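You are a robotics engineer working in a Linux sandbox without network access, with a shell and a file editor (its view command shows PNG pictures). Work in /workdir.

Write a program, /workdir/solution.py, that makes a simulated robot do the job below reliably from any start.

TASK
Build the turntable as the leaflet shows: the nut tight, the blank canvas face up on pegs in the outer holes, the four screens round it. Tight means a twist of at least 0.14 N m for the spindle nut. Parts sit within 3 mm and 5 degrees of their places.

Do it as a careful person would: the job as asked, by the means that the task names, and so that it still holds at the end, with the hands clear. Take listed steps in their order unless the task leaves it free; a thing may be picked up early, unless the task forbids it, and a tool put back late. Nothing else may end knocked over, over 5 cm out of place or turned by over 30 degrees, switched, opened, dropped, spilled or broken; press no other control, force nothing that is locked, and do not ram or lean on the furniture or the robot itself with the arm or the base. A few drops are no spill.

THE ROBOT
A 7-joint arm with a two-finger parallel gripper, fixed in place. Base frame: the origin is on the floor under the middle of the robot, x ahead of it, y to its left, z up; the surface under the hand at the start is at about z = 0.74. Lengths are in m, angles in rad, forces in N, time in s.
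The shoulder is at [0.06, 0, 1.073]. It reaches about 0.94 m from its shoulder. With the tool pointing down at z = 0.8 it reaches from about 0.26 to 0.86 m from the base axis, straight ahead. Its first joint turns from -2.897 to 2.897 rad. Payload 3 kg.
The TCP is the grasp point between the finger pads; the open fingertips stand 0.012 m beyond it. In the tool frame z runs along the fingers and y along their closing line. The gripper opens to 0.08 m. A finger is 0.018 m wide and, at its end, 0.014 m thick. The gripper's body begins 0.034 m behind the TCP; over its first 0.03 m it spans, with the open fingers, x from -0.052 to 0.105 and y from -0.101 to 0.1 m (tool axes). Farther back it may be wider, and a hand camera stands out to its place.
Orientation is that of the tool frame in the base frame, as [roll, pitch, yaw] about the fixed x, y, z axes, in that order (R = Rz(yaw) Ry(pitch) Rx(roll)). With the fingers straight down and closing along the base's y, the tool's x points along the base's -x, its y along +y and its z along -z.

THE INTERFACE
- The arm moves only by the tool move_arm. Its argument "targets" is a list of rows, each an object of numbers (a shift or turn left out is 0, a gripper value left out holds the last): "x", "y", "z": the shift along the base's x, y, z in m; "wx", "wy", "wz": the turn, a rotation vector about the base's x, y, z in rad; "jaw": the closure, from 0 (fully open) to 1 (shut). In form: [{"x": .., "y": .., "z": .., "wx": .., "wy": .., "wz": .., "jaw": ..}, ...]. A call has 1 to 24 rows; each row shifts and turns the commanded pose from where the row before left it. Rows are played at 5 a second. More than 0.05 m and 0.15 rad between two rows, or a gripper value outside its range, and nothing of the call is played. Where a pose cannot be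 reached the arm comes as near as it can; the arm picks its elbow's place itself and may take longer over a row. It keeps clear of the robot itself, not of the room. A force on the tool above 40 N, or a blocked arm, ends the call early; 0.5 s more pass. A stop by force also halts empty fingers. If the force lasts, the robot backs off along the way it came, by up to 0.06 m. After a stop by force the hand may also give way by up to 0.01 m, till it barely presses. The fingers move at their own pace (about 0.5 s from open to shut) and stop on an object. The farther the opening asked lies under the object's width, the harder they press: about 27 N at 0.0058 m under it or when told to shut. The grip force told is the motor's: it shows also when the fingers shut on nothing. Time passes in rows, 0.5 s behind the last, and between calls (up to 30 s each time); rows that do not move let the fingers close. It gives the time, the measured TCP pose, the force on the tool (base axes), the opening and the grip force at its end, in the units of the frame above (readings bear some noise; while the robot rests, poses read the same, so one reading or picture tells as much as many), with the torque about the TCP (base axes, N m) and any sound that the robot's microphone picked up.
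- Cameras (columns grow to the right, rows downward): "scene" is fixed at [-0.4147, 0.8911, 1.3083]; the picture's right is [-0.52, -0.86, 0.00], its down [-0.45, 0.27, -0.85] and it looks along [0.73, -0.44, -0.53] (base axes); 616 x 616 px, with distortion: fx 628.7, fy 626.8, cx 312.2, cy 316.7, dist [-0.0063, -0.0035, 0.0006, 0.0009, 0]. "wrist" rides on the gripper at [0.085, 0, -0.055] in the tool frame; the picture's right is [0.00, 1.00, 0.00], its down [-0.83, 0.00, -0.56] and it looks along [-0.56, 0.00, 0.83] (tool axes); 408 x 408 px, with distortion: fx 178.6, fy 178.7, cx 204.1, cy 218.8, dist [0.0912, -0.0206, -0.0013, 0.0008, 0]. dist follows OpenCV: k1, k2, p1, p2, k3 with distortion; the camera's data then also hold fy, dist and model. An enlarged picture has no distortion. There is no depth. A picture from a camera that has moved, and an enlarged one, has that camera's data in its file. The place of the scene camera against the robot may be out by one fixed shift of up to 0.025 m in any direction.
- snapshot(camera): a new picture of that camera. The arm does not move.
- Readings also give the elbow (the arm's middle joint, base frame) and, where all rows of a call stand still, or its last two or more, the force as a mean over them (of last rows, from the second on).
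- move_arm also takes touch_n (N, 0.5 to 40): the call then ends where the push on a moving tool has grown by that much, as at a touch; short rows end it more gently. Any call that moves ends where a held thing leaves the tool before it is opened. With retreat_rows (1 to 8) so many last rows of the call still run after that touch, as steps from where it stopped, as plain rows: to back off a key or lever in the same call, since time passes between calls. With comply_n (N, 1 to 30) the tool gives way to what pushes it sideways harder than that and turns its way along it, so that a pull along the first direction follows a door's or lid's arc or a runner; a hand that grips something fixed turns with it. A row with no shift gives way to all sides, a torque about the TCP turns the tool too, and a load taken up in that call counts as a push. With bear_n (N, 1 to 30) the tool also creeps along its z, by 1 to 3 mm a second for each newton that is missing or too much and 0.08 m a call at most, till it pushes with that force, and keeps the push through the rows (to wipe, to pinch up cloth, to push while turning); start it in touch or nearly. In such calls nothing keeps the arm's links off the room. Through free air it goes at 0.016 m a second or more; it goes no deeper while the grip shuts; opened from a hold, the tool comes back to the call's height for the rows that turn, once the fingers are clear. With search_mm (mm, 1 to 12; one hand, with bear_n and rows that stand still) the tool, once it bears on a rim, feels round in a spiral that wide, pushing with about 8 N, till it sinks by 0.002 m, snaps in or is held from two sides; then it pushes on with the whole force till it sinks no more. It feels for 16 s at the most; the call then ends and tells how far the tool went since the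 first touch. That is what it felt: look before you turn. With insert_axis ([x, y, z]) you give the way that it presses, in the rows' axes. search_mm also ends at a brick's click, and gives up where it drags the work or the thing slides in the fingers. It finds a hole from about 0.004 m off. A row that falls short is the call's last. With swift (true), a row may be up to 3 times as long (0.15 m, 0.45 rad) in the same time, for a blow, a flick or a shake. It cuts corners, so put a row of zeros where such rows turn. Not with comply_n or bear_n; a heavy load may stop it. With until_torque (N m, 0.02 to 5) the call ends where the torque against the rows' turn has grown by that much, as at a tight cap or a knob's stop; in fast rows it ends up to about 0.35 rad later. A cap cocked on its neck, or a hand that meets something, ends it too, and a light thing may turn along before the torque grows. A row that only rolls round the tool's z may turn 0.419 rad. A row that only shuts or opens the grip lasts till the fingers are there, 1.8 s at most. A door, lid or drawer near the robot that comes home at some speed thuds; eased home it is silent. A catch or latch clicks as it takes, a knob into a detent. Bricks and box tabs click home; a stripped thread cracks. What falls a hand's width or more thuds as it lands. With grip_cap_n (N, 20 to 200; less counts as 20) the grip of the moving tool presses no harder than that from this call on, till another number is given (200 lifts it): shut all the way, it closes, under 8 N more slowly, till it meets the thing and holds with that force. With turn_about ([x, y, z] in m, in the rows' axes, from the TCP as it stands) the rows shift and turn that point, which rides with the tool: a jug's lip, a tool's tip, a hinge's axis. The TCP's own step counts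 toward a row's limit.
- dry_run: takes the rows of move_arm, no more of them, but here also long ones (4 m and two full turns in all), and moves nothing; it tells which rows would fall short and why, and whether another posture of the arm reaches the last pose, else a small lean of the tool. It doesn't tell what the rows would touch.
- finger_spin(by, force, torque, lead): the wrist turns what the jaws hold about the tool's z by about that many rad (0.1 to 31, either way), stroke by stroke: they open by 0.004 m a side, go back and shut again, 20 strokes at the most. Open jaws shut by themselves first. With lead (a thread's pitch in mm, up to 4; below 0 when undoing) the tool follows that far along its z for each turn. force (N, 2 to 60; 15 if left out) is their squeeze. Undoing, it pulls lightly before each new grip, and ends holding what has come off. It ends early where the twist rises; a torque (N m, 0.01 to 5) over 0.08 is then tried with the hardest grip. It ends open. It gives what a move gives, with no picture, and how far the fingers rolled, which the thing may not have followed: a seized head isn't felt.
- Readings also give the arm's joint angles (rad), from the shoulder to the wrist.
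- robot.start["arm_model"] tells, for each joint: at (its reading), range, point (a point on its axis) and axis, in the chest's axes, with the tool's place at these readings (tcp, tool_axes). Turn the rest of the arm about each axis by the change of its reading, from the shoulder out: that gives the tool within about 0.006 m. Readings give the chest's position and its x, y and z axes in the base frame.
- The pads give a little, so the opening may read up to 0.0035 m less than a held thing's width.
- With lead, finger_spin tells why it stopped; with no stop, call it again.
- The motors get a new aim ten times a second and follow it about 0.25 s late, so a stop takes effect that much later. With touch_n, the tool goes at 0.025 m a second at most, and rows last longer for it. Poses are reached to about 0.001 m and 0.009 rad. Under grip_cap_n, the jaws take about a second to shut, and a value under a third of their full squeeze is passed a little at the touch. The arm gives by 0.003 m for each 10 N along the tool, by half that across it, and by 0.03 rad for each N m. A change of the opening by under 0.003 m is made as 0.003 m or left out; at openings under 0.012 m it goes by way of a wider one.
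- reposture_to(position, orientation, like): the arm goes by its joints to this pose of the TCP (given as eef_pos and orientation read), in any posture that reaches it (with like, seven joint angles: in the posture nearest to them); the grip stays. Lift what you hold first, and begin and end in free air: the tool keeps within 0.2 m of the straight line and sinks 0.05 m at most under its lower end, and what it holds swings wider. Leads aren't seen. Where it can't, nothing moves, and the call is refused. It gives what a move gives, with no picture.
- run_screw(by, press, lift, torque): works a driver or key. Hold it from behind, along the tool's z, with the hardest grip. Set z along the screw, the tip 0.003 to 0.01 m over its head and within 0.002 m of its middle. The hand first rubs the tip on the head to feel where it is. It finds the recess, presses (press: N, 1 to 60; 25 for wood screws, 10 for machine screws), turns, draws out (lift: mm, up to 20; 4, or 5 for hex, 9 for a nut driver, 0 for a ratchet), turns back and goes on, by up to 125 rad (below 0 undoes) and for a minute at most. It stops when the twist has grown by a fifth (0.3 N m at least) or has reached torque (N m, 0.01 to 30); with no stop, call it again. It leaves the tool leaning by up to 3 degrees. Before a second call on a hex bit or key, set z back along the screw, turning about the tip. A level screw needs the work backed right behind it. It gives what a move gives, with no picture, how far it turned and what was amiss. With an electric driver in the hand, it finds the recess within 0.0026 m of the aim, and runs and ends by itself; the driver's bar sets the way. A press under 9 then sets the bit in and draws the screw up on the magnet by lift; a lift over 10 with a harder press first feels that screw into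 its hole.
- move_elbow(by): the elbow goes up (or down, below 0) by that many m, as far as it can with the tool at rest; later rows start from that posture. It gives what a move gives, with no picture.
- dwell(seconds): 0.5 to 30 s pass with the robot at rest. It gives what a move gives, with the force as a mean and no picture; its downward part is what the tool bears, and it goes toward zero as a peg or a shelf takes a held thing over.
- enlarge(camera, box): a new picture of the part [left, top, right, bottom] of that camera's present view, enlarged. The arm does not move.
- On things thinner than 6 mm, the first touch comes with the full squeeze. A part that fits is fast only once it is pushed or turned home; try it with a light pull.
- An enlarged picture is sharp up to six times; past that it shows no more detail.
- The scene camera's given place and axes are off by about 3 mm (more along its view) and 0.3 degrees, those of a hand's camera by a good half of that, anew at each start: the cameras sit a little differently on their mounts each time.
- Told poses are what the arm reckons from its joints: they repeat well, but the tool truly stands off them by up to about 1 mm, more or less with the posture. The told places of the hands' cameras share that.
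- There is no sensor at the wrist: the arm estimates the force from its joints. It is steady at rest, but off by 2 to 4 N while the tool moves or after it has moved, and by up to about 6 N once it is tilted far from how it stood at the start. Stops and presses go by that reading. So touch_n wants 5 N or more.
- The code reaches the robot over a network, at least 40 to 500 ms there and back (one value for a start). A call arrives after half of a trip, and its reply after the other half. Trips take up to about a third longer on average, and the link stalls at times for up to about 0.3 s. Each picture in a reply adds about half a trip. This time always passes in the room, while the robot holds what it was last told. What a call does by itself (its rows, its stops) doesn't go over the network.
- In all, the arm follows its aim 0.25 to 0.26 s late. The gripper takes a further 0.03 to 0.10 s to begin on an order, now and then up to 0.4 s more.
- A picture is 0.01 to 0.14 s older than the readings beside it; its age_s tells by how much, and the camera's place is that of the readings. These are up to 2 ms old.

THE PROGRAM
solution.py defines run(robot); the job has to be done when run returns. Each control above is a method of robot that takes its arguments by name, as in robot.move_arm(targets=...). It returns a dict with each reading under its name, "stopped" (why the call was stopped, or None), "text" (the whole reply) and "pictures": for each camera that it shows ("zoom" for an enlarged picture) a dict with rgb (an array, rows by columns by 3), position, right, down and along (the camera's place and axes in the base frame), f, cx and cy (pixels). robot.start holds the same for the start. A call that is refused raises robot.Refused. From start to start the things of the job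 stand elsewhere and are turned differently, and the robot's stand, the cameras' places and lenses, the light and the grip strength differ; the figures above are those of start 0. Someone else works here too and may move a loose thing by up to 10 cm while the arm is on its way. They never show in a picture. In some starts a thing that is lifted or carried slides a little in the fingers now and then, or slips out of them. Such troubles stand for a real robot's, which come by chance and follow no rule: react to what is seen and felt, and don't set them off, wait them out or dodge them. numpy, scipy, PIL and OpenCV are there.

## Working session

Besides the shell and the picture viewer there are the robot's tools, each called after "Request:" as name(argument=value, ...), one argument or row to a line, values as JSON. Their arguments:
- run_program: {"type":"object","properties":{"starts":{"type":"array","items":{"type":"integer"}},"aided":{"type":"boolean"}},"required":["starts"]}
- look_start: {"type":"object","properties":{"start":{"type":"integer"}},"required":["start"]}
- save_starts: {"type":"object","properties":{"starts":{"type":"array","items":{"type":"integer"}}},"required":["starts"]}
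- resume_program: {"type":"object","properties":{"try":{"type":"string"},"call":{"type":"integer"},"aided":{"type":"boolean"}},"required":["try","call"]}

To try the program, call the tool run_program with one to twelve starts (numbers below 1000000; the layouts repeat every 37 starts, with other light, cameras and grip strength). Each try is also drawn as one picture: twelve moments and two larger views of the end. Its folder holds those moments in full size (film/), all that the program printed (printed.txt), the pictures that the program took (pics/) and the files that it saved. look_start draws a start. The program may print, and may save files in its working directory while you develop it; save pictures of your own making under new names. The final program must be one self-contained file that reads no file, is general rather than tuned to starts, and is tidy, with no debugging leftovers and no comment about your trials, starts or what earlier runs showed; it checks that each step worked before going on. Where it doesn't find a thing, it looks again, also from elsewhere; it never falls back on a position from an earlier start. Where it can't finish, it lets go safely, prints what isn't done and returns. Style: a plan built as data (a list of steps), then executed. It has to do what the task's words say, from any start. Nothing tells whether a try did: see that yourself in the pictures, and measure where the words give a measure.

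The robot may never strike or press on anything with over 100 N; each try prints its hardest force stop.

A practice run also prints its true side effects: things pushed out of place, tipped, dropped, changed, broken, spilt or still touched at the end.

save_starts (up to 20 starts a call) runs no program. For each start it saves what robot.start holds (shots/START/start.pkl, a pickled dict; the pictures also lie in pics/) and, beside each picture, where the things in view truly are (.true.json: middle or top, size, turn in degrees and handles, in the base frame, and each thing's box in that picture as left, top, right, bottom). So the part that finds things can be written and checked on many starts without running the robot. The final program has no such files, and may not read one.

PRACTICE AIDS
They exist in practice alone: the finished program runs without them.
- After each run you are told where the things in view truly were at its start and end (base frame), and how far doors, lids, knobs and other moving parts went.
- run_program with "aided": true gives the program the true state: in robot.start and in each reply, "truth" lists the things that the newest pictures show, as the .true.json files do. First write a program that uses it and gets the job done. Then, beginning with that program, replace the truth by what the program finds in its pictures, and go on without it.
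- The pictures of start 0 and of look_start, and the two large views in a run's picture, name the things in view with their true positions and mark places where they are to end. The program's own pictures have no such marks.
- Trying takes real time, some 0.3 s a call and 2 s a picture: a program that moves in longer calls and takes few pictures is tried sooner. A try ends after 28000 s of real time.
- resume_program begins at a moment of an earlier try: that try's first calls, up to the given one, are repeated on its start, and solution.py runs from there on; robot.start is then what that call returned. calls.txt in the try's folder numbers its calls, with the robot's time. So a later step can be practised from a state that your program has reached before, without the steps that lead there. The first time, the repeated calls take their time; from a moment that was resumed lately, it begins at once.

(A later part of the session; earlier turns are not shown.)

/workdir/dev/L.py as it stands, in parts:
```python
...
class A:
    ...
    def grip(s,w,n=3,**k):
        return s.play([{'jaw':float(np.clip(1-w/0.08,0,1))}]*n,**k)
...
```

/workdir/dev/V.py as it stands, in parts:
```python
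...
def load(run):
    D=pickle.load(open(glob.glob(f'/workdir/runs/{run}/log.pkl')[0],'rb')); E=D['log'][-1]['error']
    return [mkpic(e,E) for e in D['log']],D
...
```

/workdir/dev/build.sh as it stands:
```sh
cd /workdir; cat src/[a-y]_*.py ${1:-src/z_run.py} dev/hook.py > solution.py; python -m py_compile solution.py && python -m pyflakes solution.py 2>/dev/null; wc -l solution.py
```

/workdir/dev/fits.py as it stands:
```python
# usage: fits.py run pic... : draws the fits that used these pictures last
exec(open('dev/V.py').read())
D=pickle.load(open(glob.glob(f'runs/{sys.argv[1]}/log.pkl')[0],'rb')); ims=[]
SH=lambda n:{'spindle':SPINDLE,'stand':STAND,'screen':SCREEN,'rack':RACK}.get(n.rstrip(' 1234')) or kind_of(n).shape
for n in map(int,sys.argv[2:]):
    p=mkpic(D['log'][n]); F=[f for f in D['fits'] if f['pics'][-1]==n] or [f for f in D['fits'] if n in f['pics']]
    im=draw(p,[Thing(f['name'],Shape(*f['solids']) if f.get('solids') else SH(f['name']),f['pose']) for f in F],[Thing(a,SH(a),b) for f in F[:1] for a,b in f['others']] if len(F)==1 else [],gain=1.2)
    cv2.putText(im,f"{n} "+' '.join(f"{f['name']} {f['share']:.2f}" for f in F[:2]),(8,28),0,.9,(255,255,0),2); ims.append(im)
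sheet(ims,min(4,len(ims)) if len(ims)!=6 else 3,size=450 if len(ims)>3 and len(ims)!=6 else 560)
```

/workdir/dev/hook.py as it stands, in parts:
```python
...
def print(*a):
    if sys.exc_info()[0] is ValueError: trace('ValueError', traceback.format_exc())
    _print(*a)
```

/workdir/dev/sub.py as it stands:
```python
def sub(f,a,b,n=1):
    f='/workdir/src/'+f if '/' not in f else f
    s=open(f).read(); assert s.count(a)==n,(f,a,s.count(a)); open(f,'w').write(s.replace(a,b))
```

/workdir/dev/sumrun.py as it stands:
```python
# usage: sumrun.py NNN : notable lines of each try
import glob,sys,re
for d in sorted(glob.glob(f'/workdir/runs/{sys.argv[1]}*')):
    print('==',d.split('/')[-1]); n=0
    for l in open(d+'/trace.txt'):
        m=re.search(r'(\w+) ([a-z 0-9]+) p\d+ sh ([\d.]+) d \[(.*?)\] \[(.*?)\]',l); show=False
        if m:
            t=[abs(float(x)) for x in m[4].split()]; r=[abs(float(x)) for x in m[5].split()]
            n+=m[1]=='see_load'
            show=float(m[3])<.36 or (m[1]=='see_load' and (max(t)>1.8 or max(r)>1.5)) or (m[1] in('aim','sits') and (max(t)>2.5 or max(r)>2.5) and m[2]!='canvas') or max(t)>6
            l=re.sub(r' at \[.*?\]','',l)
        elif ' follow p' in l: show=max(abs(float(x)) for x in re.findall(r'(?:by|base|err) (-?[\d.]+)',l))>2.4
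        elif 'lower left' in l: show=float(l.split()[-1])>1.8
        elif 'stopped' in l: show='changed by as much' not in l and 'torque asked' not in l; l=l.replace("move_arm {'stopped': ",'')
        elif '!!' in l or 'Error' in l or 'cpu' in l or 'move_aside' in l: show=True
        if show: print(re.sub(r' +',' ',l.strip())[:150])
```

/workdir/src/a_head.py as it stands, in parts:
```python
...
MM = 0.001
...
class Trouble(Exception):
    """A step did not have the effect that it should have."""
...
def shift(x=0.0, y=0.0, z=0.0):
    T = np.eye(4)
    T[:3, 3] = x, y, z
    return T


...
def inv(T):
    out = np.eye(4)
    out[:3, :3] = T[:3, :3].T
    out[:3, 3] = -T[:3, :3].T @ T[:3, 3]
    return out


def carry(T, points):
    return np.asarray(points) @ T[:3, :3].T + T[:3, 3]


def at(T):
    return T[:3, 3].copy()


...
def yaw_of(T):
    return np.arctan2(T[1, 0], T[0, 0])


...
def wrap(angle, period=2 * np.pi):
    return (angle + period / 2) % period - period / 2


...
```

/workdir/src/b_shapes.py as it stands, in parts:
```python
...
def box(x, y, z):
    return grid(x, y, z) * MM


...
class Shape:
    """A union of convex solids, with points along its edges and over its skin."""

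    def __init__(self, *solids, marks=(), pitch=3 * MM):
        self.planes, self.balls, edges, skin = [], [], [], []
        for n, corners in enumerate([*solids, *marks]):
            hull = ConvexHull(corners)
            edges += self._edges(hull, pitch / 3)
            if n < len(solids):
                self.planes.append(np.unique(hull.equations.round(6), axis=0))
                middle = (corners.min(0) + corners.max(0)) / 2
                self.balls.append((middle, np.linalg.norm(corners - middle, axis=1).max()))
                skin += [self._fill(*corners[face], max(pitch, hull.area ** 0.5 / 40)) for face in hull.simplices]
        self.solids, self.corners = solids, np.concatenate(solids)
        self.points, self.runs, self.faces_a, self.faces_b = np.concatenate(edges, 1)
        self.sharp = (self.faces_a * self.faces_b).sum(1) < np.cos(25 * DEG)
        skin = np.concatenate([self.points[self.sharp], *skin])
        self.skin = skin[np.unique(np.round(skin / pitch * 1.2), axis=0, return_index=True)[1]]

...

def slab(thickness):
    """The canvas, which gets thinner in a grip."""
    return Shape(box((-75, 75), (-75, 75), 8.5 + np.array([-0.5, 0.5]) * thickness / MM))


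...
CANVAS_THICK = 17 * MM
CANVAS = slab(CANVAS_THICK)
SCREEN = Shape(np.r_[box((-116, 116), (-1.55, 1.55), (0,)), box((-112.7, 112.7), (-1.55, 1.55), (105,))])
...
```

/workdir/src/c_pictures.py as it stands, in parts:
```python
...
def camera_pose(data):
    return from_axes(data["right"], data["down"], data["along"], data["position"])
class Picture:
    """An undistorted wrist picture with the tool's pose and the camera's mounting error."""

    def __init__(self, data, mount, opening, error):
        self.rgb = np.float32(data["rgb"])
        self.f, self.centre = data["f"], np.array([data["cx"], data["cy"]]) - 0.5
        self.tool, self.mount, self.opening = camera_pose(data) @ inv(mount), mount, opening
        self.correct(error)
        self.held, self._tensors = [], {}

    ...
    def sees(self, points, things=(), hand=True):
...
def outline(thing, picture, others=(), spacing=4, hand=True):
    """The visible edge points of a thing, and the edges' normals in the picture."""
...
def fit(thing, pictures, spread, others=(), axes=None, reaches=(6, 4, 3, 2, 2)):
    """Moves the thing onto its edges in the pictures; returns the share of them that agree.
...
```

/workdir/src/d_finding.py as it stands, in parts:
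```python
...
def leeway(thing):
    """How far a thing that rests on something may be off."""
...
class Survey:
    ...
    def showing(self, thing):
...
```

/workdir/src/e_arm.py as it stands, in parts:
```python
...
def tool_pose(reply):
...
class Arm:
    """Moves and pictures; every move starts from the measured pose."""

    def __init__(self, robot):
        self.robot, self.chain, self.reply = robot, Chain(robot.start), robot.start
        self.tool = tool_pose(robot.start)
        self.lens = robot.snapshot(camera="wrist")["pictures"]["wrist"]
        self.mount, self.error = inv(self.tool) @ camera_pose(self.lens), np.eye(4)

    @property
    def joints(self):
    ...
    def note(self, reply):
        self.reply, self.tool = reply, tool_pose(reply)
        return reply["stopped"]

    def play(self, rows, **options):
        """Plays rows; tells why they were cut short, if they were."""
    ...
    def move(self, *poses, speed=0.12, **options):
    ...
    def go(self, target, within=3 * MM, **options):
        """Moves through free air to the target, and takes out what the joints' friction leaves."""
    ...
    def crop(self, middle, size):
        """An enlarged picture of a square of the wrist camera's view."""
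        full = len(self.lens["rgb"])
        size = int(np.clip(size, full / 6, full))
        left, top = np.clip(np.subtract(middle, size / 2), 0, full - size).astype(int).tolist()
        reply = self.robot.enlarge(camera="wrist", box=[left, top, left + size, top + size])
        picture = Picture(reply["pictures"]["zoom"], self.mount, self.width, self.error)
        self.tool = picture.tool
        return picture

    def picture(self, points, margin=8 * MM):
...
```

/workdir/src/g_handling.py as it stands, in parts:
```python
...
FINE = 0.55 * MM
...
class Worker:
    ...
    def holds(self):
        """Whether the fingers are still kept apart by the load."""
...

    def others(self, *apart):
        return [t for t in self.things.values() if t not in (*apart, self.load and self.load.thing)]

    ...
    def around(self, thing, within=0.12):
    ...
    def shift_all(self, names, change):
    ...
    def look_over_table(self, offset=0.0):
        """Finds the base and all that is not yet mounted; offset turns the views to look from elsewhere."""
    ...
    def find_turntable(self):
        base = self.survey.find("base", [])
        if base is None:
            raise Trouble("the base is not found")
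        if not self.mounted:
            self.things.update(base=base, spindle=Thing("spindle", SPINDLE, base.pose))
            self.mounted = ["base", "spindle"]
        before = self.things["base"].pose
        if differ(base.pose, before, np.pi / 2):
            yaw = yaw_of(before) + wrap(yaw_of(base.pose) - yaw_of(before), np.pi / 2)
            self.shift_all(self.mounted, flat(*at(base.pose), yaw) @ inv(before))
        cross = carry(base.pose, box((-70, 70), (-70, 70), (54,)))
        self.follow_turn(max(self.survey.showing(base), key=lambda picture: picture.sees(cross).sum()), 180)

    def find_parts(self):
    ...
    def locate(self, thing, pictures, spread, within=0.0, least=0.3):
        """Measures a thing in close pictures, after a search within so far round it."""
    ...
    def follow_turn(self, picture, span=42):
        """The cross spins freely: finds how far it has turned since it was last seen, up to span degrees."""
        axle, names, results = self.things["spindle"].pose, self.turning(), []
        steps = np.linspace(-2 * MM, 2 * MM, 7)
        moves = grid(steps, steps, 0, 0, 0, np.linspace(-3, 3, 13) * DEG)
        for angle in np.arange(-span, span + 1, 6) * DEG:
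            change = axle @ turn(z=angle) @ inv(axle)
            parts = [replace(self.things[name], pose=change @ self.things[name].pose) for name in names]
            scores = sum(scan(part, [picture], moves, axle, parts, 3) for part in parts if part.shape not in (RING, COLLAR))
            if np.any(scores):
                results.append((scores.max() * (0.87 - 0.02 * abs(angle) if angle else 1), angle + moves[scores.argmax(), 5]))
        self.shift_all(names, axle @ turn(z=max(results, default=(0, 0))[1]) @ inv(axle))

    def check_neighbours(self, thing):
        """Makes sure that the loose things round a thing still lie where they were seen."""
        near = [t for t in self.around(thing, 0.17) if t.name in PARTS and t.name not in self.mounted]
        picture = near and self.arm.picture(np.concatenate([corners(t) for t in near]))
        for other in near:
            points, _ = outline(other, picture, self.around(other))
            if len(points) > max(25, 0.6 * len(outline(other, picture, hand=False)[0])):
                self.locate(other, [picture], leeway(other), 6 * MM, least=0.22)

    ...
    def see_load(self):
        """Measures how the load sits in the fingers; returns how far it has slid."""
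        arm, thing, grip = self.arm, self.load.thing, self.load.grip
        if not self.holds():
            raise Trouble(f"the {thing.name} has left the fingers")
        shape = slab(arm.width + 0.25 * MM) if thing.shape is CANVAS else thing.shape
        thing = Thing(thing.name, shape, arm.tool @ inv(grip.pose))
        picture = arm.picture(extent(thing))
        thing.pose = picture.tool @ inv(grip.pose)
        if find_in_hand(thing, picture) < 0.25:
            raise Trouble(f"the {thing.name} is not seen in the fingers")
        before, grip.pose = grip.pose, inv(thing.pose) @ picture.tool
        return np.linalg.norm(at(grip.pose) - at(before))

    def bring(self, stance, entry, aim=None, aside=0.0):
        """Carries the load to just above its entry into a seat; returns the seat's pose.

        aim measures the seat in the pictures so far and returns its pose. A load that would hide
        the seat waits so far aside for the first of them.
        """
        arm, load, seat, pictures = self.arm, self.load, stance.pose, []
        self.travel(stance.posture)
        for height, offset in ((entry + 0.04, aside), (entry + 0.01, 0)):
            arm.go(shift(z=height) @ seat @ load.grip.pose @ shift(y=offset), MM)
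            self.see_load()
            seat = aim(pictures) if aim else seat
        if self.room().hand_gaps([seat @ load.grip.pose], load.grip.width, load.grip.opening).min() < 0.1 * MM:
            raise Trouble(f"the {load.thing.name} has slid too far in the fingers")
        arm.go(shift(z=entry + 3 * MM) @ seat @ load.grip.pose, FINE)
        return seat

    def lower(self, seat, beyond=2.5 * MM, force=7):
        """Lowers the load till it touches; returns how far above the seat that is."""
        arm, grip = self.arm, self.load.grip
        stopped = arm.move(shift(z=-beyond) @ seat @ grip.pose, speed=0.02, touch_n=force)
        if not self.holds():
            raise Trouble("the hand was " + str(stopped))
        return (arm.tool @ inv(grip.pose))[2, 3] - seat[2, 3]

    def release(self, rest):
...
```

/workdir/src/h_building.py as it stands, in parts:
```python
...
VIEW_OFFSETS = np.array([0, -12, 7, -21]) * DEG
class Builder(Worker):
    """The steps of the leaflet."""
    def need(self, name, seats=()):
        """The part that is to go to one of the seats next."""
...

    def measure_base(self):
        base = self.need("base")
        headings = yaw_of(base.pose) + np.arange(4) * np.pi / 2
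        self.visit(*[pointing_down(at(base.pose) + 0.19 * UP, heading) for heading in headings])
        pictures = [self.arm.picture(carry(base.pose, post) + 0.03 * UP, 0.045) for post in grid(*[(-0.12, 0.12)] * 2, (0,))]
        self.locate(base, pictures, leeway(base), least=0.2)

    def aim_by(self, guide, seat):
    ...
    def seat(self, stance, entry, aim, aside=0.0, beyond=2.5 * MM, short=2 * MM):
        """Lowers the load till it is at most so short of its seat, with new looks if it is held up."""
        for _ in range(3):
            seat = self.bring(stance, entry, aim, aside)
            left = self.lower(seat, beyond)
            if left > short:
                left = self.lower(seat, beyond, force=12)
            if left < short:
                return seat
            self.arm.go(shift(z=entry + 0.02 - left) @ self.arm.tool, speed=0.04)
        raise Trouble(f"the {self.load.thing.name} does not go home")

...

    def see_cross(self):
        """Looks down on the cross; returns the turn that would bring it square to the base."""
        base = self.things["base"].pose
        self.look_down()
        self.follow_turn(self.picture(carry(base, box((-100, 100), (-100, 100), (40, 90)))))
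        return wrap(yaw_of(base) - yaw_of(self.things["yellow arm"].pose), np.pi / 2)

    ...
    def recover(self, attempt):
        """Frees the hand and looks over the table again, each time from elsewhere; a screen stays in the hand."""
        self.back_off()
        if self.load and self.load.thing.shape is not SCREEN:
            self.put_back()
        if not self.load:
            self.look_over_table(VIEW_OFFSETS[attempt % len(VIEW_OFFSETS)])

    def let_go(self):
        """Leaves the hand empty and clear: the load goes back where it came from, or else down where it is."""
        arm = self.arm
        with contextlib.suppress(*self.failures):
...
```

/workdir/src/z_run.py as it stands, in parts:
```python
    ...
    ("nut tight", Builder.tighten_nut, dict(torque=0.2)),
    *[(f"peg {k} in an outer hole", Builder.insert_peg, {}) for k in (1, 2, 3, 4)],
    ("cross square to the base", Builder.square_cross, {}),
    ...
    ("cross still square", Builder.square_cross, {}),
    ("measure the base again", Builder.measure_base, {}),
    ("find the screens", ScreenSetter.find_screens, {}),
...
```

```bash
cd /workdir && sed -i "s/m=re.search(r'(\\\\w+) (\[a-z 0-9\]+) p/m=re.search(r'c\\\\d+ (\\\\w+) ([a-z 0-9]+) p/" dev/sumrun.py && grep -n "re.search" dev/sumrun.py; grep -v "look_over\|check_neigh" runs/029_start51/trace.txt | awk '($1>790 && $1<812) || ($1>865 && $1<912)' | cut -c1-215 | sed "s/  */ /g; s/ at \[[^]]*\]//; s/: the force on the tool changed by as much.*'}//"; grep -n "" runs/029_start51/calls.txt | sed -n '648,658p' | cut -c1-260
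```

```text
6:        m=re.search(r'c\d+ (\w+) ([a-z 0-9]+) p\d+ sh ([\d.]+) d \[(.*?)\] \[(.*?)\]',l); show=False
 790.4 c573 see_load peg 2 p213 sh 0.55 d [-0. -0. -0.] [0. 0. 0.] | true-est [-0.3 -0.2 -1.7] tilt 1
 790.4 c574 follow p214 by -0.5 off base -0.2 err 0.2
 790.4 c574 aim yellow arm p214 sh 0.63 d [-0.1 -0.2 0.5] [ 0. -0. 0.3] | true-est [-1.1 -0.8 -0.5] tilt 0
 793.2 c576 see_load peg 2 p215 sh 0.57 d [-0. -0. -0.] [ 0. -0. 0.] | true-est [-0.7 -0.6 -1.5] tilt 0
 793.2 c577 aim yellow arm p216 sh 0.48 d [-0.2 -0.1 1. ] [-0. -0. -0.] | true-est [-1. -0.5 -1. ] tilt 0
 801.6 c583 lower left -0.5
 806.6 c588 sits peg 2 p217 sh 0.13 d [-0.1 0.3 -0.9] [ 0.1 -0. 0. ] | true-est [-6.3 2.6 0.3] tilt 0
 808.1 c590 follow p218 by 5.0 off base 5.1 err -0.1
 808.1 c591 sits peg 2 p219 sh 0.69 d [-0.7 -1.1 1.4] [-0. -0.1 -0. ] | true-est [-0.7 -0.6 -2. ] tilt 0
 875.6 c632 sight peg 4 p228 sh 0.74 d [0.6 0. 0.7] [-0. 0. 0.] | true-est [-1.4 -0.1 -1.3] tilt 0
 877.3 c634 sight peg 4 p229 sh 0.75 d [0.1 0.3 1.2] [-0. 0. -0.] | true-est [-1.2 -0.4 -1.8] tilt 0
 877.3 c634 sight peg 4 p229 sh 0.58 d [-0.1 -0. 1.3] [-0. 0. -0.] | true-est [-1.1 -0.3 -1.9] tilt 0
 883.8 c639 see_load peg 4 p230 sh 0.64 d [ 0.1 -0. -1.6] [-0. -0.4 0. ] | true-est [-1.3 -0.4 -1.7] tilt 0
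 883.8 c639 take peg 4 lean 0 cost 0.3 w 0.0237 F 32.7
 891.3 c643 see_load peg 4 p231 sh 0.56 d [-0. 0. 0.] [ 0. -0. 0.] | true-est [-0.7 -0.1 -1.1] tilt 0
 891.3 c644 follow p232 by 0.5 off base 5.3 err -0.3
 891.3 c644 aim orange arm p232 sh 0.46 d [-0.2 -0.1 0.3] [ 0. 0. -0.2] | true-est [-0.4 0.8 -0.3] tilt 0
 894.1 c646 see_load peg 4 p233 sh 0.54 d [ 0. 0. -0.] [ 0. -0. 0.] | true-est [-0.1 -1.3 -1.2] tilt 1
 894.1 c647 aim orange arm p234 sh 0.44 d [-0.9 0.6 0.4] [-0. 0. 0.3] | true-est [ 0.3 1.9 -0.4] tilt 0
 901.9 c653 move_arm {'stopped': 'stopped in row 4 tcp [0.349 0.4685 0.8192] F [1.7, -0.9, 1.1] w 0.0237
 901.9 c653 lower left 11.9
 903.3 c654 move_arm {'stopped': 'stopped in row 4 tcp [0.3492 0.4693 0.8192] F [-0.1, 2.1, 3.5] w 0.0237
 903.3 c654 lower left 11.9
 908.4 c659 see_load peg 4 p235 sh 0.59 d [0. 0. 0.] [ 0. -0. 0.] | true-est [-0. -0.5 -1.1] tilt 0
 908.4 c660 follow p236 by 0.5 off base 4.7 err 0.3
 908.4 c660 aim orange arm p236 sh 0.34 d [-4.2 1.5 -0. ] [ 0. -0. -0.7] | true-est [-2.2 5.7 0. ] tilt 0
 911.1 c662 see_load peg 4 p237 sh 0.56 d [ 0. -0. -0.] [-0. -0. 0.] | true-est [-0.2 -0.7 -1.2] tilt 1
 911.1 c663 aim orange arm p238 sh 0.17 d [-0.3 -0. 0. ] [-0. -0. -0.3] | true-est [-2.5 5.9 -0. ] tilt 0
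648:648 896.4 s move_arm
649:649 897.4 s move_arm
650:650 898.5 s move_arm
651:651 899.5 s move_arm
652:652 900.6 s move_arm
653:653 901.9 s move_arm
654:654 903.3 s move_arm
655:655 904.7 s move_arm
656:656 906.0 s move_arm
657:657 907.0 s reposture_to
658:658 908.4 s move_arm
```

```bash
cd /workdir && python dev/fits.py 029_start51 232 234 236 238 && cp dev/m.png /tmp/a.png && python dev/fits.py 029_start45 41 91 $(grep "sight orange" runs/029_start45/trace.txt | grep -o " p[0-9]*" | tr -d 'p' | uniq | head -2) && python -c "
from PIL import Image
a,b=Image.open('/tmp/a.png'),Image.open('dev/m.png'); c=Image.new('RGB',(a.width,a.height+b.height)); c.paste(a,(0,0)); c.paste(b,(0,a.height)); c.resize((c.width*8//10,c.height*8//10)).save('dev/m.png')"; grep -v "look_over" runs/029_start45/trace.txt | awk '($1>282 && $1<300)' | cut -c1-215 | sed "s/  */ /g"
```

```text
 282.4 c264 lower left -1.8
 287.3 c269 sits yellow arm p133 sh 0.80 d [-0.1 -0.1 0.4] [ 0.2 -0.2 -0.3] at [0.3359 0.4206 0.7804] | true-est [ 0.1 0.4 -0.4] tilt 0
 292.8 c273 check_neighbours peg 2 p134 sh 0.85 d [-1.9 -1.5 -0. ] [ 0. -0. 0.] at [0.697 0.2861 0.763 ] | true-est [ 0. -1.1 -0.6] tilt 0
 292.8 c273 check_neighbours peg 4 p134 sh 0.84 d [-3.5 -0.3 0.1] [ 0. -0. 0.] at [0.7102 0.378 0.7631] | true-est [ 0.8 -1. -0.7] tilt 0
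 292.8 c274 sight orange arm p135 sh 0.72 d [-1.5 1.8 0.4] [ 0. -0. 0.3] at [0.811 0.2435 0.7404] | true-est [ 0. -0.5 -0.4] tilt 0
 294.7 c276 sight orange arm p136 sh 0.69 d [-0.2 -0.1 0.3] [ 0. -0. 0.] at [0.8111 0.2433 0.7403] | true-est [-0.1 -0.3 -0.3] tilt 0
 294.7 c276 sight orange arm p136 sh 0.70 d [0.1 0.1 0.3] [-0. -0. -0.] at [0.811 0.2434 0.7403] | true-est [-0. -0.4 -0.3] tilt 0
 298.9 c279 !! take the fingers did not get the orange arm
```

View /workdir/dev/m.png

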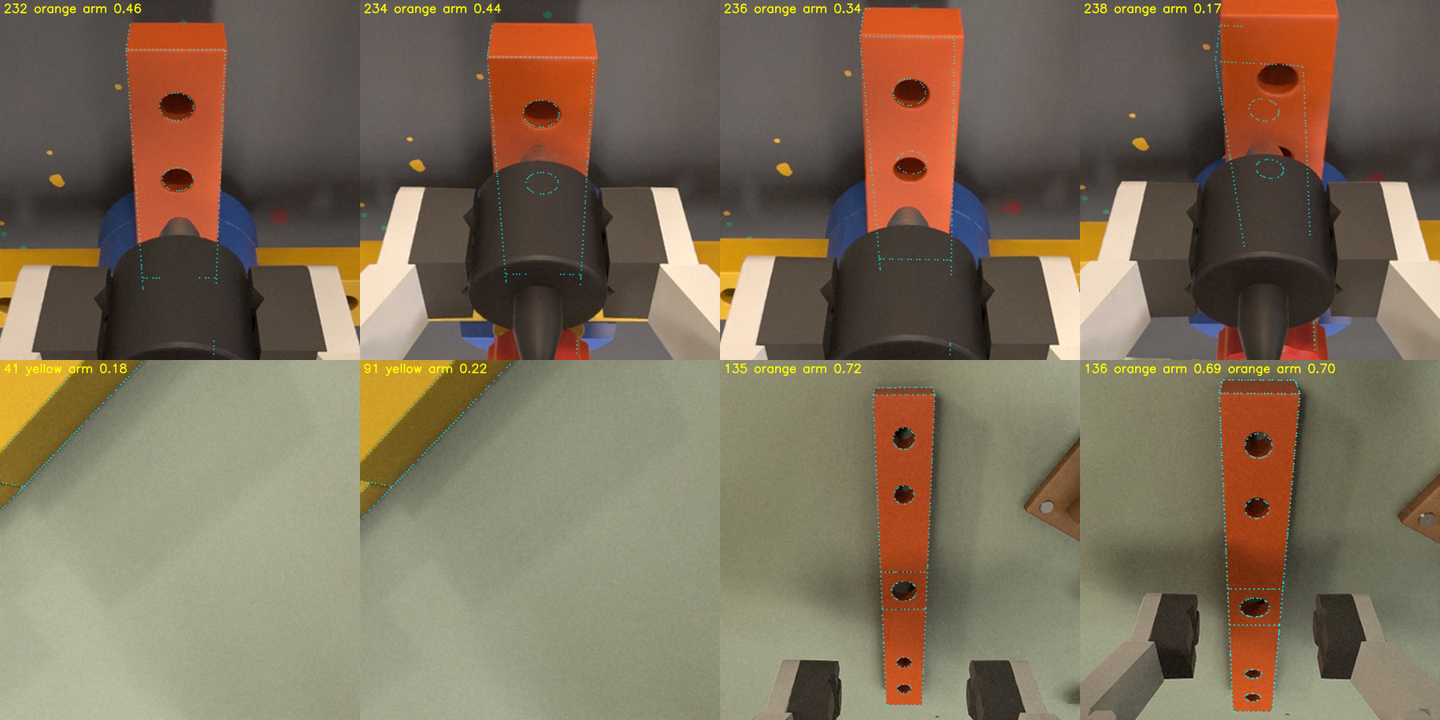

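```bash
cd /workdir && cat > solution.py <<'E'
def run(robot):
    print(robot.start["eef_pos"], robot.start["time_s"])
    r = robot.move_arm(targets=[{}] * 3, bear_n=10, search_mm=2)
    print(r["text"][:1500])
E
```

```text
(no output)
```

Request:
resume_program(
  try="029_start43",
  call=186,
  aided=true,
)

```text
start 43: the program ran to its end; ended at 256 s after 1 calls; force stops 0; side effects: spin high is still touched; picture: runs/030_start43/film.png
truly, at the start (base frame, m): turntable base middle [0.384, 0.401, 0.776], turned -45.0 degrees; slide ring middle [0.596, 0.456, 0.746], turned 56.0 degrees; hub middle [0.717, 0.016, 0.756], turned -9.0 degrees; yellow arm middle [0.754, 0.405, 0.747], turned 108.0 degrees; orange arm middle [0.655, 0.151, 0.747], turned -129.0 degrees; brass collar middle [0.52, 0.147, 0.744], turned -78.0 degrees; canvas peg middle [0.583, 0.26, 0.763], turned -99.0 degrees; canvas peg middle [0.612, 0.316, 0.763], turned 23.0 degrees; canvas peg middle [0.739, 0.262, 0.772], turned -45.0 degrees; canvas peg middle [0.713, 0.131, 0.763], turned 112.0 degrees; blank canvas middle [0.25, 0.596, 0.798], turned -45.0 degrees; splash screen middle [0.098, 0.747, 0.799], turned 45.0 degrees; splash screen middle [0.121, 0.725, 0.799], turned 45.0 degrees; splash screen middle [0.145, 0.701, 0.799], turned 45.0 degrees; splash screen middle [0.166, 0.68, 0.799], turned 45.0 degrees; spindle nut middle [0.804, 0.071, 0.748], turned 142.0 degrees
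truly, at the end (base frame, m): turntable base middle [0.384, 0.401, 0.776], turned -45.0 degrees; slide ring middle [0.384, 0.401, 0.76], turned 91.0 degrees; hub middle [0.384, 0.401, 0.782], turned 45.0 degrees; yellow arm middle [0.384, 0.402, 0.787], turned 45.0 degrees; orange arm middle [0.384, 0.402, 0.788], turned -44.0 degrees; brass collar middle [0.52, 0.147, 0.744], turned -78.0 degrees; canvas peg middle [0.583, 0.26, 0.763], turned -99.0 degrees; canvas peg middle [0.739, 0.262, 0.772], turned -45.0 degrees; canvas peg middle [0.713, 0.131, 0.763], turned 112.0 degrees; blank canvas middle [0.25, 0.596, 0.798], turned -45.0 degrees; splash screen middle [0.098, 0.747, 0.799], turned 45.0 degrees; splash screen middle [0.121, 0.725, 0.799], turned 45.0 degrees; splash screen middle [0.145, 0.701, 0.799], turned 45.0 degrees; splash screen middle [0.166, 0.68, 0.799], turned 45.0 degrees; spindle nut middle [0.804, 0.071, 0.748], turned 142.0 degrees; leaflet middle [0.596, 0.718, 0.873], turned -35.0 degrees
[0.413, 0.3715, 0.8007] 251.7
time_s: 255.6
eef_pos: [0.4143, 0.3722, 0.7935]
orientation: [3.136, 0.014, -0.771]
force: [-1.2, 0.3, 0.5]
mean force: [1.06, -2.2, 6.11]
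torque: [0.03, -0.34, 0.07]
width: 0.0236
finger_force: 27.5
joint angles: [0.66, 0.433, 0.133, 2.327, -0.106, 0.393, -1.491]
elbow: [0.2169, 0.135, 1.325]
joints allow a turn about the tool's z of: [4.363, -2.793]
the tool went since the first touch: [0.0009, 0.0009, -0.0068]
chest position: [0.0, 0.0, 1.073]
chest axes: [[1.0, 0.0, 0.0], [0.0, 1.0, 0.0001], [0.0, -0.0001, 1.0]]
stopped in row 3: it sank and bears again, or is held from two sides; the commanded pose is now the measured one
```

Request:
resume_program(
  try="029_start51",
  call=120,
  aided=true,
)

```text
start 51: the program ran to its end; ended at 141 s after 1 calls; force stops 0; side effects: spin hub is still touched; picture: runs/031_start51/film.png
truly, at the start (base frame, m): turntable base middle [0.288, 0.518, 0.776], turned 135.0 degrees; slide ring middle [0.336, 0.24, 0.746], turned 71.0 degrees; hub middle [0.424, 0.315, 0.756], turned -53.0 degrees; yellow arm middle [0.465, 0.249, 0.747], turned 42.0 degrees; orange arm middle [0.556, 0.209, 0.747], turned -108.0 degrees; brass collar middle [0.384, 0.37, 0.744], turned -22.0 degrees; canvas peg middle [0.494, 0.481, 0.763], turned 43.0 degrees; canvas peg middle [0.592, 0.457, 0.763], turned -10.0 degrees; canvas peg middle [0.69, 0.473, 0.763], turned -148.0 degrees; canvas peg middle [0.564, 0.07, 0.763], turned 117.0 degrees; blank canvas middle [0.108, 0.667, 0.798], turned -45.0 degrees; splash screen middle [-0.043, 0.818, 0.799], turned 45.0 degrees; splash screen middle [-0.02, 0.795, 0.799], turned 45.0 degrees; splash screen middle [0.004, 0.771, 0.799], turned 45.0 degrees; splash screen middle [0.025, 0.75, 0.799], turned 45.0 degrees; spindle nut middle [0.653, 0.153, 0.748], turned -165.0 degrees
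truly, at the end (base frame, m): turntable base middle [0.288, 0.518, 0.776], turned 135.0 degrees; slide ring middle [0.288, 0.518, 0.76], turned -61.0 degrees; hub middle [0.288, 0.519, 0.782], turned -45.0 degrees; yellow arm middle [0.465, 0.249, 0.747], turned 42.0 degrees; orange arm middle [0.556, 0.209, 0.747], turned -108.0 degrees; brass collar middle [0.384, 0.37, 0.744], turned -22.0 degrees; canvas peg middle [0.592, 0.457, 0.763], turned -10.0 degrees; canvas peg middle [0.69, 0.473, 0.763], turned -148.0 degrees; canvas peg middle [0.564, 0.07, 0.763], turned 117.0 degrees; blank canvas middle [0.108, 0.667, 0.798], turned -45.0 degrees; splash screen middle [-0.043, 0.818, 0.799], turned 45.0 degrees; splash screen middle [-0.02, 0.795, 0.799], turned 45.0 degrees; splash screen middle [0.004, 0.771, 0.799], turned 45.0 degrees; splash screen middle [0.025, 0.75, 0.799], turned 45.0 degrees; spindle nut middle [0.653, 0.153, 0.748], turned -165.0 degrees; leaflet middle [0.483, 0.701, 0.873], turned -41.0 degrees
[0.2884, 0.5192, 0.8216] 136.8
time_s: 140.9
eef_pos: [0.288, 0.5186, 0.7858]
orientation: [-3.14, 0.003, -1.569]
force: [-0.4, 3.2, -1.6]
mean force: [1.05, 1.09, 1.58]
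torque: [-0.26, 0.22, 0.07]
width: 0.0579
finger_force: 32.7
joint angles: [1.152, 0.545, 0.003, 2.14, -0.005, 0.454, -0.412]
elbow: [0.155, 0.214, 1.2999]
joints allow a turn about the tool's z of: [3.142, -3.84]
the tool went since the first touch: [-0.0001, -0.0002, -0.0352]
chest position: [0.0001, 0.0001, 1.0729]
chest axes: [[1.0, 0.0, 0.0], [0.0, 1.0, 0.0], [0.0, 0.0, 1.0]]
stopped in row 3: it sank and bears again, or is held from two sides; the commanded pose is now the measured one
```

```bash
cd /workdir && cat > /tmp/ed.py <<'E'
from sub import sub
# canvas in the hand
sub('b_shapes.py','''    """A union of convex solids, with points along its edges and over its skin."""

    def __init__(self, *solids, marks=(), pitch=3 * MM):''','''    """A union of convex solids, with points along its edges and over its skin.

    marks add edges without a body; telling picks the edge points that are worth looking for.
    """

    def __init__(self, *solids, marks=(), pitch=3 * MM, telling=lambda points: slice(None)):''')
sub('b_shapes.py','''        self.points, self.runs, self.faces_a, self.faces_b = np.concatenate(edges, 1)
''','''        edges = np.concatenate(edges, 1)
        self.points, self.runs, self.faces_a, self.faces_b = edges[:, telling(edges[0])]
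''')
sub('b_shapes.py','''def slab(thickness):
    """The canvas, which gets thinner in a grip."""
    return Shape(box((-75, 75), (-75, 75), 8.5 + np.array([-0.5, 0.5]) * thickness / MM))
''','''def pinched_canvas(thickness):
    """The canvas gets thinner in a grip, and is seen edge-on: only its corners tell where it is."""
    return Shape(box((-75, 75), (-75, 75), 8.5 + np.array([-0.5, 0.5]) * thickness / MM),
                 telling=lambda points: (np.abs(points[:, :2]) > 65 * MM).all(1))
''')
sub('b_shapes.py','CANVAS = slab(CANVAS_THICK)','CANVAS = Shape(box((-75, 75), (-75, 75), (0, 17)))')
sub('g_handling.py','slab(arm.width + 0.25 * MM)','pinched_canvas(arm.width + 0.05 * MM)')
# height offset
sub('c_pictures.py','''    def __init__(self, data, mount, opening, error):
        self.rgb = np.float32(data["rgb"])
        self.f, self.centre = data["f"], np.array([data["cx"], data["cy"]]) - 0.5
        self.tool, self.mount, self.opening = camera_pose(data) @ inv(mount), mount, opening
''','''    def __init__(self, data, tool, mount, opening, error):
        self.rgb = np.float32(data["rgb"])
        self.f, self.centre = data["f"], np.array([data["cx"], data["cy"]]) - 0.5
        self.tool, self.mount, self.opening = tool, mount, opening
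''')
sub('e_arm.py','''    """Moves and pictures; every move starts from the measured pose."""
''','''    """Moves and pictures; every move starts from the measured pose, with rise added to its told height."""
''')
sub('e_arm.py','''        self.tool = tool_pose(robot.start)
''','''        self.tool, self.rise = tool_pose(robot.start), 0.0
''')
sub('e_arm.py','''        self.reply, self.tool = reply, tool_pose(reply)
        return reply["stopped"]
''','''        self.reply, self.tool = reply, shift(z=self.rise) @ tool_pose(reply)
        return reply["stopped"]

    def correct_height(self, change):
        self.rise += change
        self.tool = shift(z=change) @ self.tool
''')
sub('e_arm.py','''        reply = self.robot.enlarge(camera="wrist", box=[left, top, left + size, top + size])
        picture = Picture(reply["pictures"]["zoom"], self.mount, self.width, self.error)
        self.tool = picture.tool
        return picture
''','''        data = self.robot.enlarge(camera="wrist", box=[left, top, left + size, top + size])["pictures"]["zoom"]
        self.tool = shift(z=self.rise) @ camera_pose(data) @ inv(self.mount)
        return Picture(data, self.tool, self.mount, self.width, self.error)
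''')
sub('h_building.py','''    def measure_base(self):
        base = self.need("base")
''','''    def measure_base(self):
        """Measures the base by its posts, and by them how far the told height of the hand is off."""
        base = self.things["base"]
''')
sub('h_building.py','''        self.locate(base, pictures, leeway(base), least=0.2)
''','''        self.locate(base, pictures, leeway(base), 6 * MM, least=0.2)
        seen = replace(base)
        fit(seen, pictures, np.r_[MM, MM, 2 * MM, 0, 0, 0], self.around(base), reaches=(4, 3, 2, 2))
        self.arm.correct_height(base.pose[2, 3] - seen.pose[2, 3])
''')
# feel for the seat
sub('h_building.py','''        """Lowers the load till it is at most so short of its seat, with new looks if it is held up."""
        for _ in range(3):
            seat = self.bring(stance, entry, aim, aside)
            left = self.lower(seat, beyond)
            if left > short:
                left = self.lower(seat, beyond, force=12)
''','''        """Lowers the load till it is at most so short of its seat; if it is held up, feels round and looks anew."""
        for _ in range(3):
            seat = self.bring(stance, entry, aim, aside)
            left = self.lower(seat, beyond)
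            if left > short:
                left = self.above(seat, self.arm.play([{}] * 3, bear_n=10, search_mm=2.5, insert_axis=[0, 0, -1]))
''')
sub('g_handling.py','''        arm, grip = self.arm, self.load.grip
        stopped = arm.move(shift(z=-beyond) @ seat @ grip.pose, speed=0.02, touch_n=force)
        if not self.holds():
            raise Trouble("the hand was " + str(stopped))
        return (arm.tool @ inv(grip.pose))[2, 3] - seat[2, 3]
''','''        self.arm.move(shift(z=-beyond) @ seat @ self.load.grip.pose, speed=0.02, touch_n=force)
        return self.height_over(seat)

    def height_over(self, seat):
        self.check_hold()
        return (self.arm.tool @ inv(self.load.grip.pose))[2, 3] - seat[2, 3]
''')
sub('h_building.py','''                left = self.above(seat, self.arm.play([{}] * 3, bear_n=10, search_mm=2.5, insert_axis=[0, 0, -1]))
''','''                self.arm.play([{}] * 3, bear_n=10, search_mm=2.5, insert_axis=[0, 0, -1])
                left = self.height_over(seat)
''')
sub('g_handling.py','''        if not self.holds():
            raise Trouble(f"the {thing.name} has left the fingers")
        shape =''','''        self.check_hold()
        shape =''')
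sub('g_handling.py','''    def others(self, *apart):''','''    def check_hold(self):
        if not self.holds():
            raise Trouble(f"the {self.load.thing.name} has left the fingers")

    def others(self, *apart):''')
sub('g_handling.py',"arm.go(shift(z=entry + 3 * MM) @ seat @ load.grip.pose, FINE)","arm.go(shift(z=entry + 3 * MM) @ seat @ load.grip.pose, FINE, speed=0.025, touch_n=15)")
# after a survey
sub('h_building.py','''            self.look_over_table(VIEW_OFFSETS[attempt % len(VIEW_OFFSETS)])
''','''            self.look_over_table(VIEW_OFFSETS[attempt % len(VIEW_OFFSETS)])
            self.measure_base()
            if "hub" in self.mounted:
                self.see_cross(180)
''')
sub('h_building.py','''    def see_cross(self):''','''    def see_cross(self, span=42):''')
sub('h_building.py','''box((-100, 100), (-100, 100), (40, 90)))))
        return wrap(yaw_of(base) - yaw_of(self.things["yellow arm"].pose), np.pi / 2)''','''box((-100, 100), (-100, 100), (40, 90)))), span)
        return wrap(yaw_of(base) - yaw_of(self.things["yellow arm" if "yellow arm" in self.mounted else "hub"].pose), np.pi / 2)''')
sub('g_handling.py','''        cross = carry(base.pose, box((-70, 70), (-70, 70), (54,)))
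        self.follow_turn(max(self.survey.showing(base), key=lambda picture: picture.sees(cross).sum()), 180)
''','''        cross = carry(base.pose, box((-70, 70), (-70, 70), (54,)))
        self.follow_turn(max(self.survey.showing(base), key=lambda picture: picture.sees(cross).sum()), 180)
''')
sub('g_handling.py','''        steps = np.linspace(-2 * MM, 2 * MM, 7)
''','''        if names:
            self.shift_all(names, shift(*(at(axle) - at(self.things[names[0]].pose))[:2]))
        steps = np.linspace(-2 * MM, 2 * MM, 7)
''')
sub('g_handling.py','''            points, _ = outline(other, picture, self.around(other))
            if len(points) > max(25, 0.6 * len(outline(other, picture, hand=False)[0])):
''','''            if picture.sees(carry(other.pose, other.shape.skin), self.around(other)).mean() > 0.6:
''')
sub('z_run.py','''    *[(f"peg {k} in an outer hole"''','''    ("measure the base after the nut", Builder.measure_base, {}),
    *[(f"peg {k} in an outer hole"''')
sub('z_run.py','"measure the base again"','"measure the base for the screens"')
E
PYTHONPATH=dev python /tmp/ed.py; sh dev/build.sh; python -c "import solution"; for s in 50 55 58 59 41; do python dev/sumrun.py 029_start$s; done | cut -c1-140 | grep -v "lower left"; grep "look_over" runs/029_start58/trace.txt | sed 's/.*\(slide ring[^]]*\]\).*/\1/'
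```

```text
2012 solution.py
== 029_start50
214.7 c182 see_load orange arm p67 sh 0.59 d [ 0.2 -0.1 -0.2] [ 0.2 -2.1 0.2] | true-est [-0.4 0.2 -0.1] tilt 2
274.0 c228 sight nut p82 sh 0.35 d [-0. -0.5 0. ] [-0. 0. -0.] | true-est [-0.6 1.2 0.9] tilt 0
686.5 c393 see_load canvas p126 sh 0.73 d [-4.9 0.1 -1.7] [-0.1 2.6 -0.1] | true-est [-1.1 0.7 0.1] tilt 21
866.3 c529 sits screen 2 p159 sh 0.41 d [ 2.9 2.4 -0.9] [-0.3 -0.1 -1.9] | true-est [-4.6 -1.7 1.4] tilt 0
954.1 c600 sits screen 2 p182 sh 0.66 d [-4.4 -4. -0.2] [-2.4 1.9 -0.6] | true-est [1.9 1.5 0.8] tilt 0
987.5 c643 sits screen 2 p211 sh 0.70 d [-4.3 -4.1 0. ] [-2.5 2. -0.6] | true-est [1.7 1.4 0.6] tilt 0
1009.5 c679 follow p214 by 90.0 off base -0.5 err 0.6
1021.4 c686 sits screen 2 p240 sh 0.69 d [-4.6 -4.1 0. ] [-2.5 2.2 -0.6] | true-est [1.9 1.5 0.6] tilt 0
1054.7 c729 sits screen 2 p269 sh 0.68 d [-4.7 -4.2 -0.1] [-2.4 2.3 -0.4] | true-est [1.9 1.7 0.7] tilt 0
1075.1 c765 follow p272 by -179.5 off base 0.0 err 0.1
1086.1 c774 cpu 135.395781505
== 029_start55
50.0 c52 check_neighbours orange arm p32 sh 0.57 d [ 7.3 -1.5 -0.1] [ 0. -0. -0.2] | true-est [ 7.4 -4.8 0.1] tilt 0
135.7 c122 check_neighbours orange arm p50 sh 0.67 d [-8. -0.3 -0.4] [-0. -0. 0.] | true-est [1.1 0.1 0.4] tilt 0
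521.5 c316 aim orange arm p100 sh 0.49 d [ 3.7 -0. -0. ] [ 0. -0. 0.1] | true-est [ 3.3 -2.5 0. ] tilt 0
553.5 c347 follow p108 by -5.0 off base -5.5 err 4.5
553.5 c347 aim orange arm p108 sh 0.48 d [-4. -0.9 -0. ] [ 0. -0. 2.9] | true-est [0.2 0. 0. ] tilt 0
671.1 c434 see_load canvas p131 sh 0.71 d [-5.5 0.2 -2. ] [-0. 4.9 -0. ] | true-est [0.3 2.1 0.4] tilt 21
784.9 c533 see_load screen 3 p165 sh 0.67 d [-0.3 -0. -1. ] [-0. 1.6 0.1] | true-est [1.8 1.6 0.6] tilt 0
831.7 c571 see_load screen 4 p175 sh 0.65 d [-0. 0. -1.9] [-0.1 -0.1 0.1] | true-est [ 1.6 0.6 -1.9] tilt 0
864.2 c600 sits screen 2 p185 sh 0.30 d [ 0.6 -1.6 0.3] [-0.7 -0.3 -0. ] | true-est [0.1 1.8 0.2] tilt 0
895.2 c642 sits screen 1 p213 sh 0.62 d [-2.8 0.2 0.7] [ 0.4 0.6 -0.1] | true-est [ 2.3 0.6 -0.2] tilt 0
895.2 c644 sits screen 3 p215 sh 0.56 d [-1.9 -1.3 -2.8] [-0. 0.1 0.1] | true-est [2.3 1.6 3.3] tilt 0
895.2 c645 sits screen 4 p216 sh 0.48 d [-2.6 0. 0.5] [-0.4 0.6 -0. ] | true-est [ 2.1 0.6 -0. ] tilt 0
895.2 c645 cpu 103.66256505099999
== 029_start58
57.7 c62 'stopped in row 3: the held thing left the tool; the commande'} tcp [0.621 0.049 0.8143] F [0.4, -1.3, -1.4] w 0.0
57.7 c62 !! travel the hand was stopped in row 3: the held thing left the tool; the commanded pose is now the measured one
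586.4 c395 follow p167 by -2.5 off base -2.3 err -1.0
680.9 c462 follow p183 by 0.5 off base -2.5 err -0.8
727.5 c496 follow p191 by -1.0 off base -2.6 err -0.7
767.7 c524 see_load canvas p198 sh 0.86 d [ 4.6 0.1 -10.7] [-0. -6.2 0. ] | true-est [ 0.1 -0.3 0.1] tilt 21
1015.2 c725 cpu 134.567343061
== 029_start59
654.1 c385 see_load canvas p122 sh 0.82 d [-4.8 0.1 -3. ] [-0.2 3.3 -0.1] | true-est [-2.4 1.6 1.5] tilt 21
847.9 c535 'stopped in row 5: the held thing left the tool; the commande'} tcp [0.019 0.6906 0.8709] F [1.0, -0.9, -1.5] w 0.0
847.9 c535 !! take the screen 3 has left the fingers
888.8 c581 see_load screen 3 p184 sh 0.86 d [ 6.7 0. 18.3] [-0.1 -0. -0. ] | true-est [-0.1 1.2 0.4] tilt 0
895.3 c585 !! take the screen 3 slid in the fingers
1013.5 c695 cpu 117.02645633
== 029_start41
518.5 c271 sight peg 1 p88 sh 0.07 d [-1.9 -1.2 -0. ] [-0. -0. 0.] | true-est [-40.2 -46.4 -11.6] tilt 90
518.5 c271 !! take the peg 1 is not where it was
792.8 c457 see_load canvas p151 sh 0.84 d [-3.3 0.2 -4.2] [-0.1 2.3 -0. ] | true-est [-0.1 0.4 0.8] tilt 21
986.0 c596 see_load screen 4 p195 sh 0.84 d [-1.6 -0.2 2.7] [-0.1 0.3 0.1] | true-est [-0. 0.1 3.5] tilt 0
1021.5 c624 cpu 111.70738256
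slide ring[0.621 0.049]
slide ring(L)(A)[0.361 0.863 0.761]
slide ring(L)(A)[0.38  0.966 0.761]
slide ring[0.63  0.051]
```

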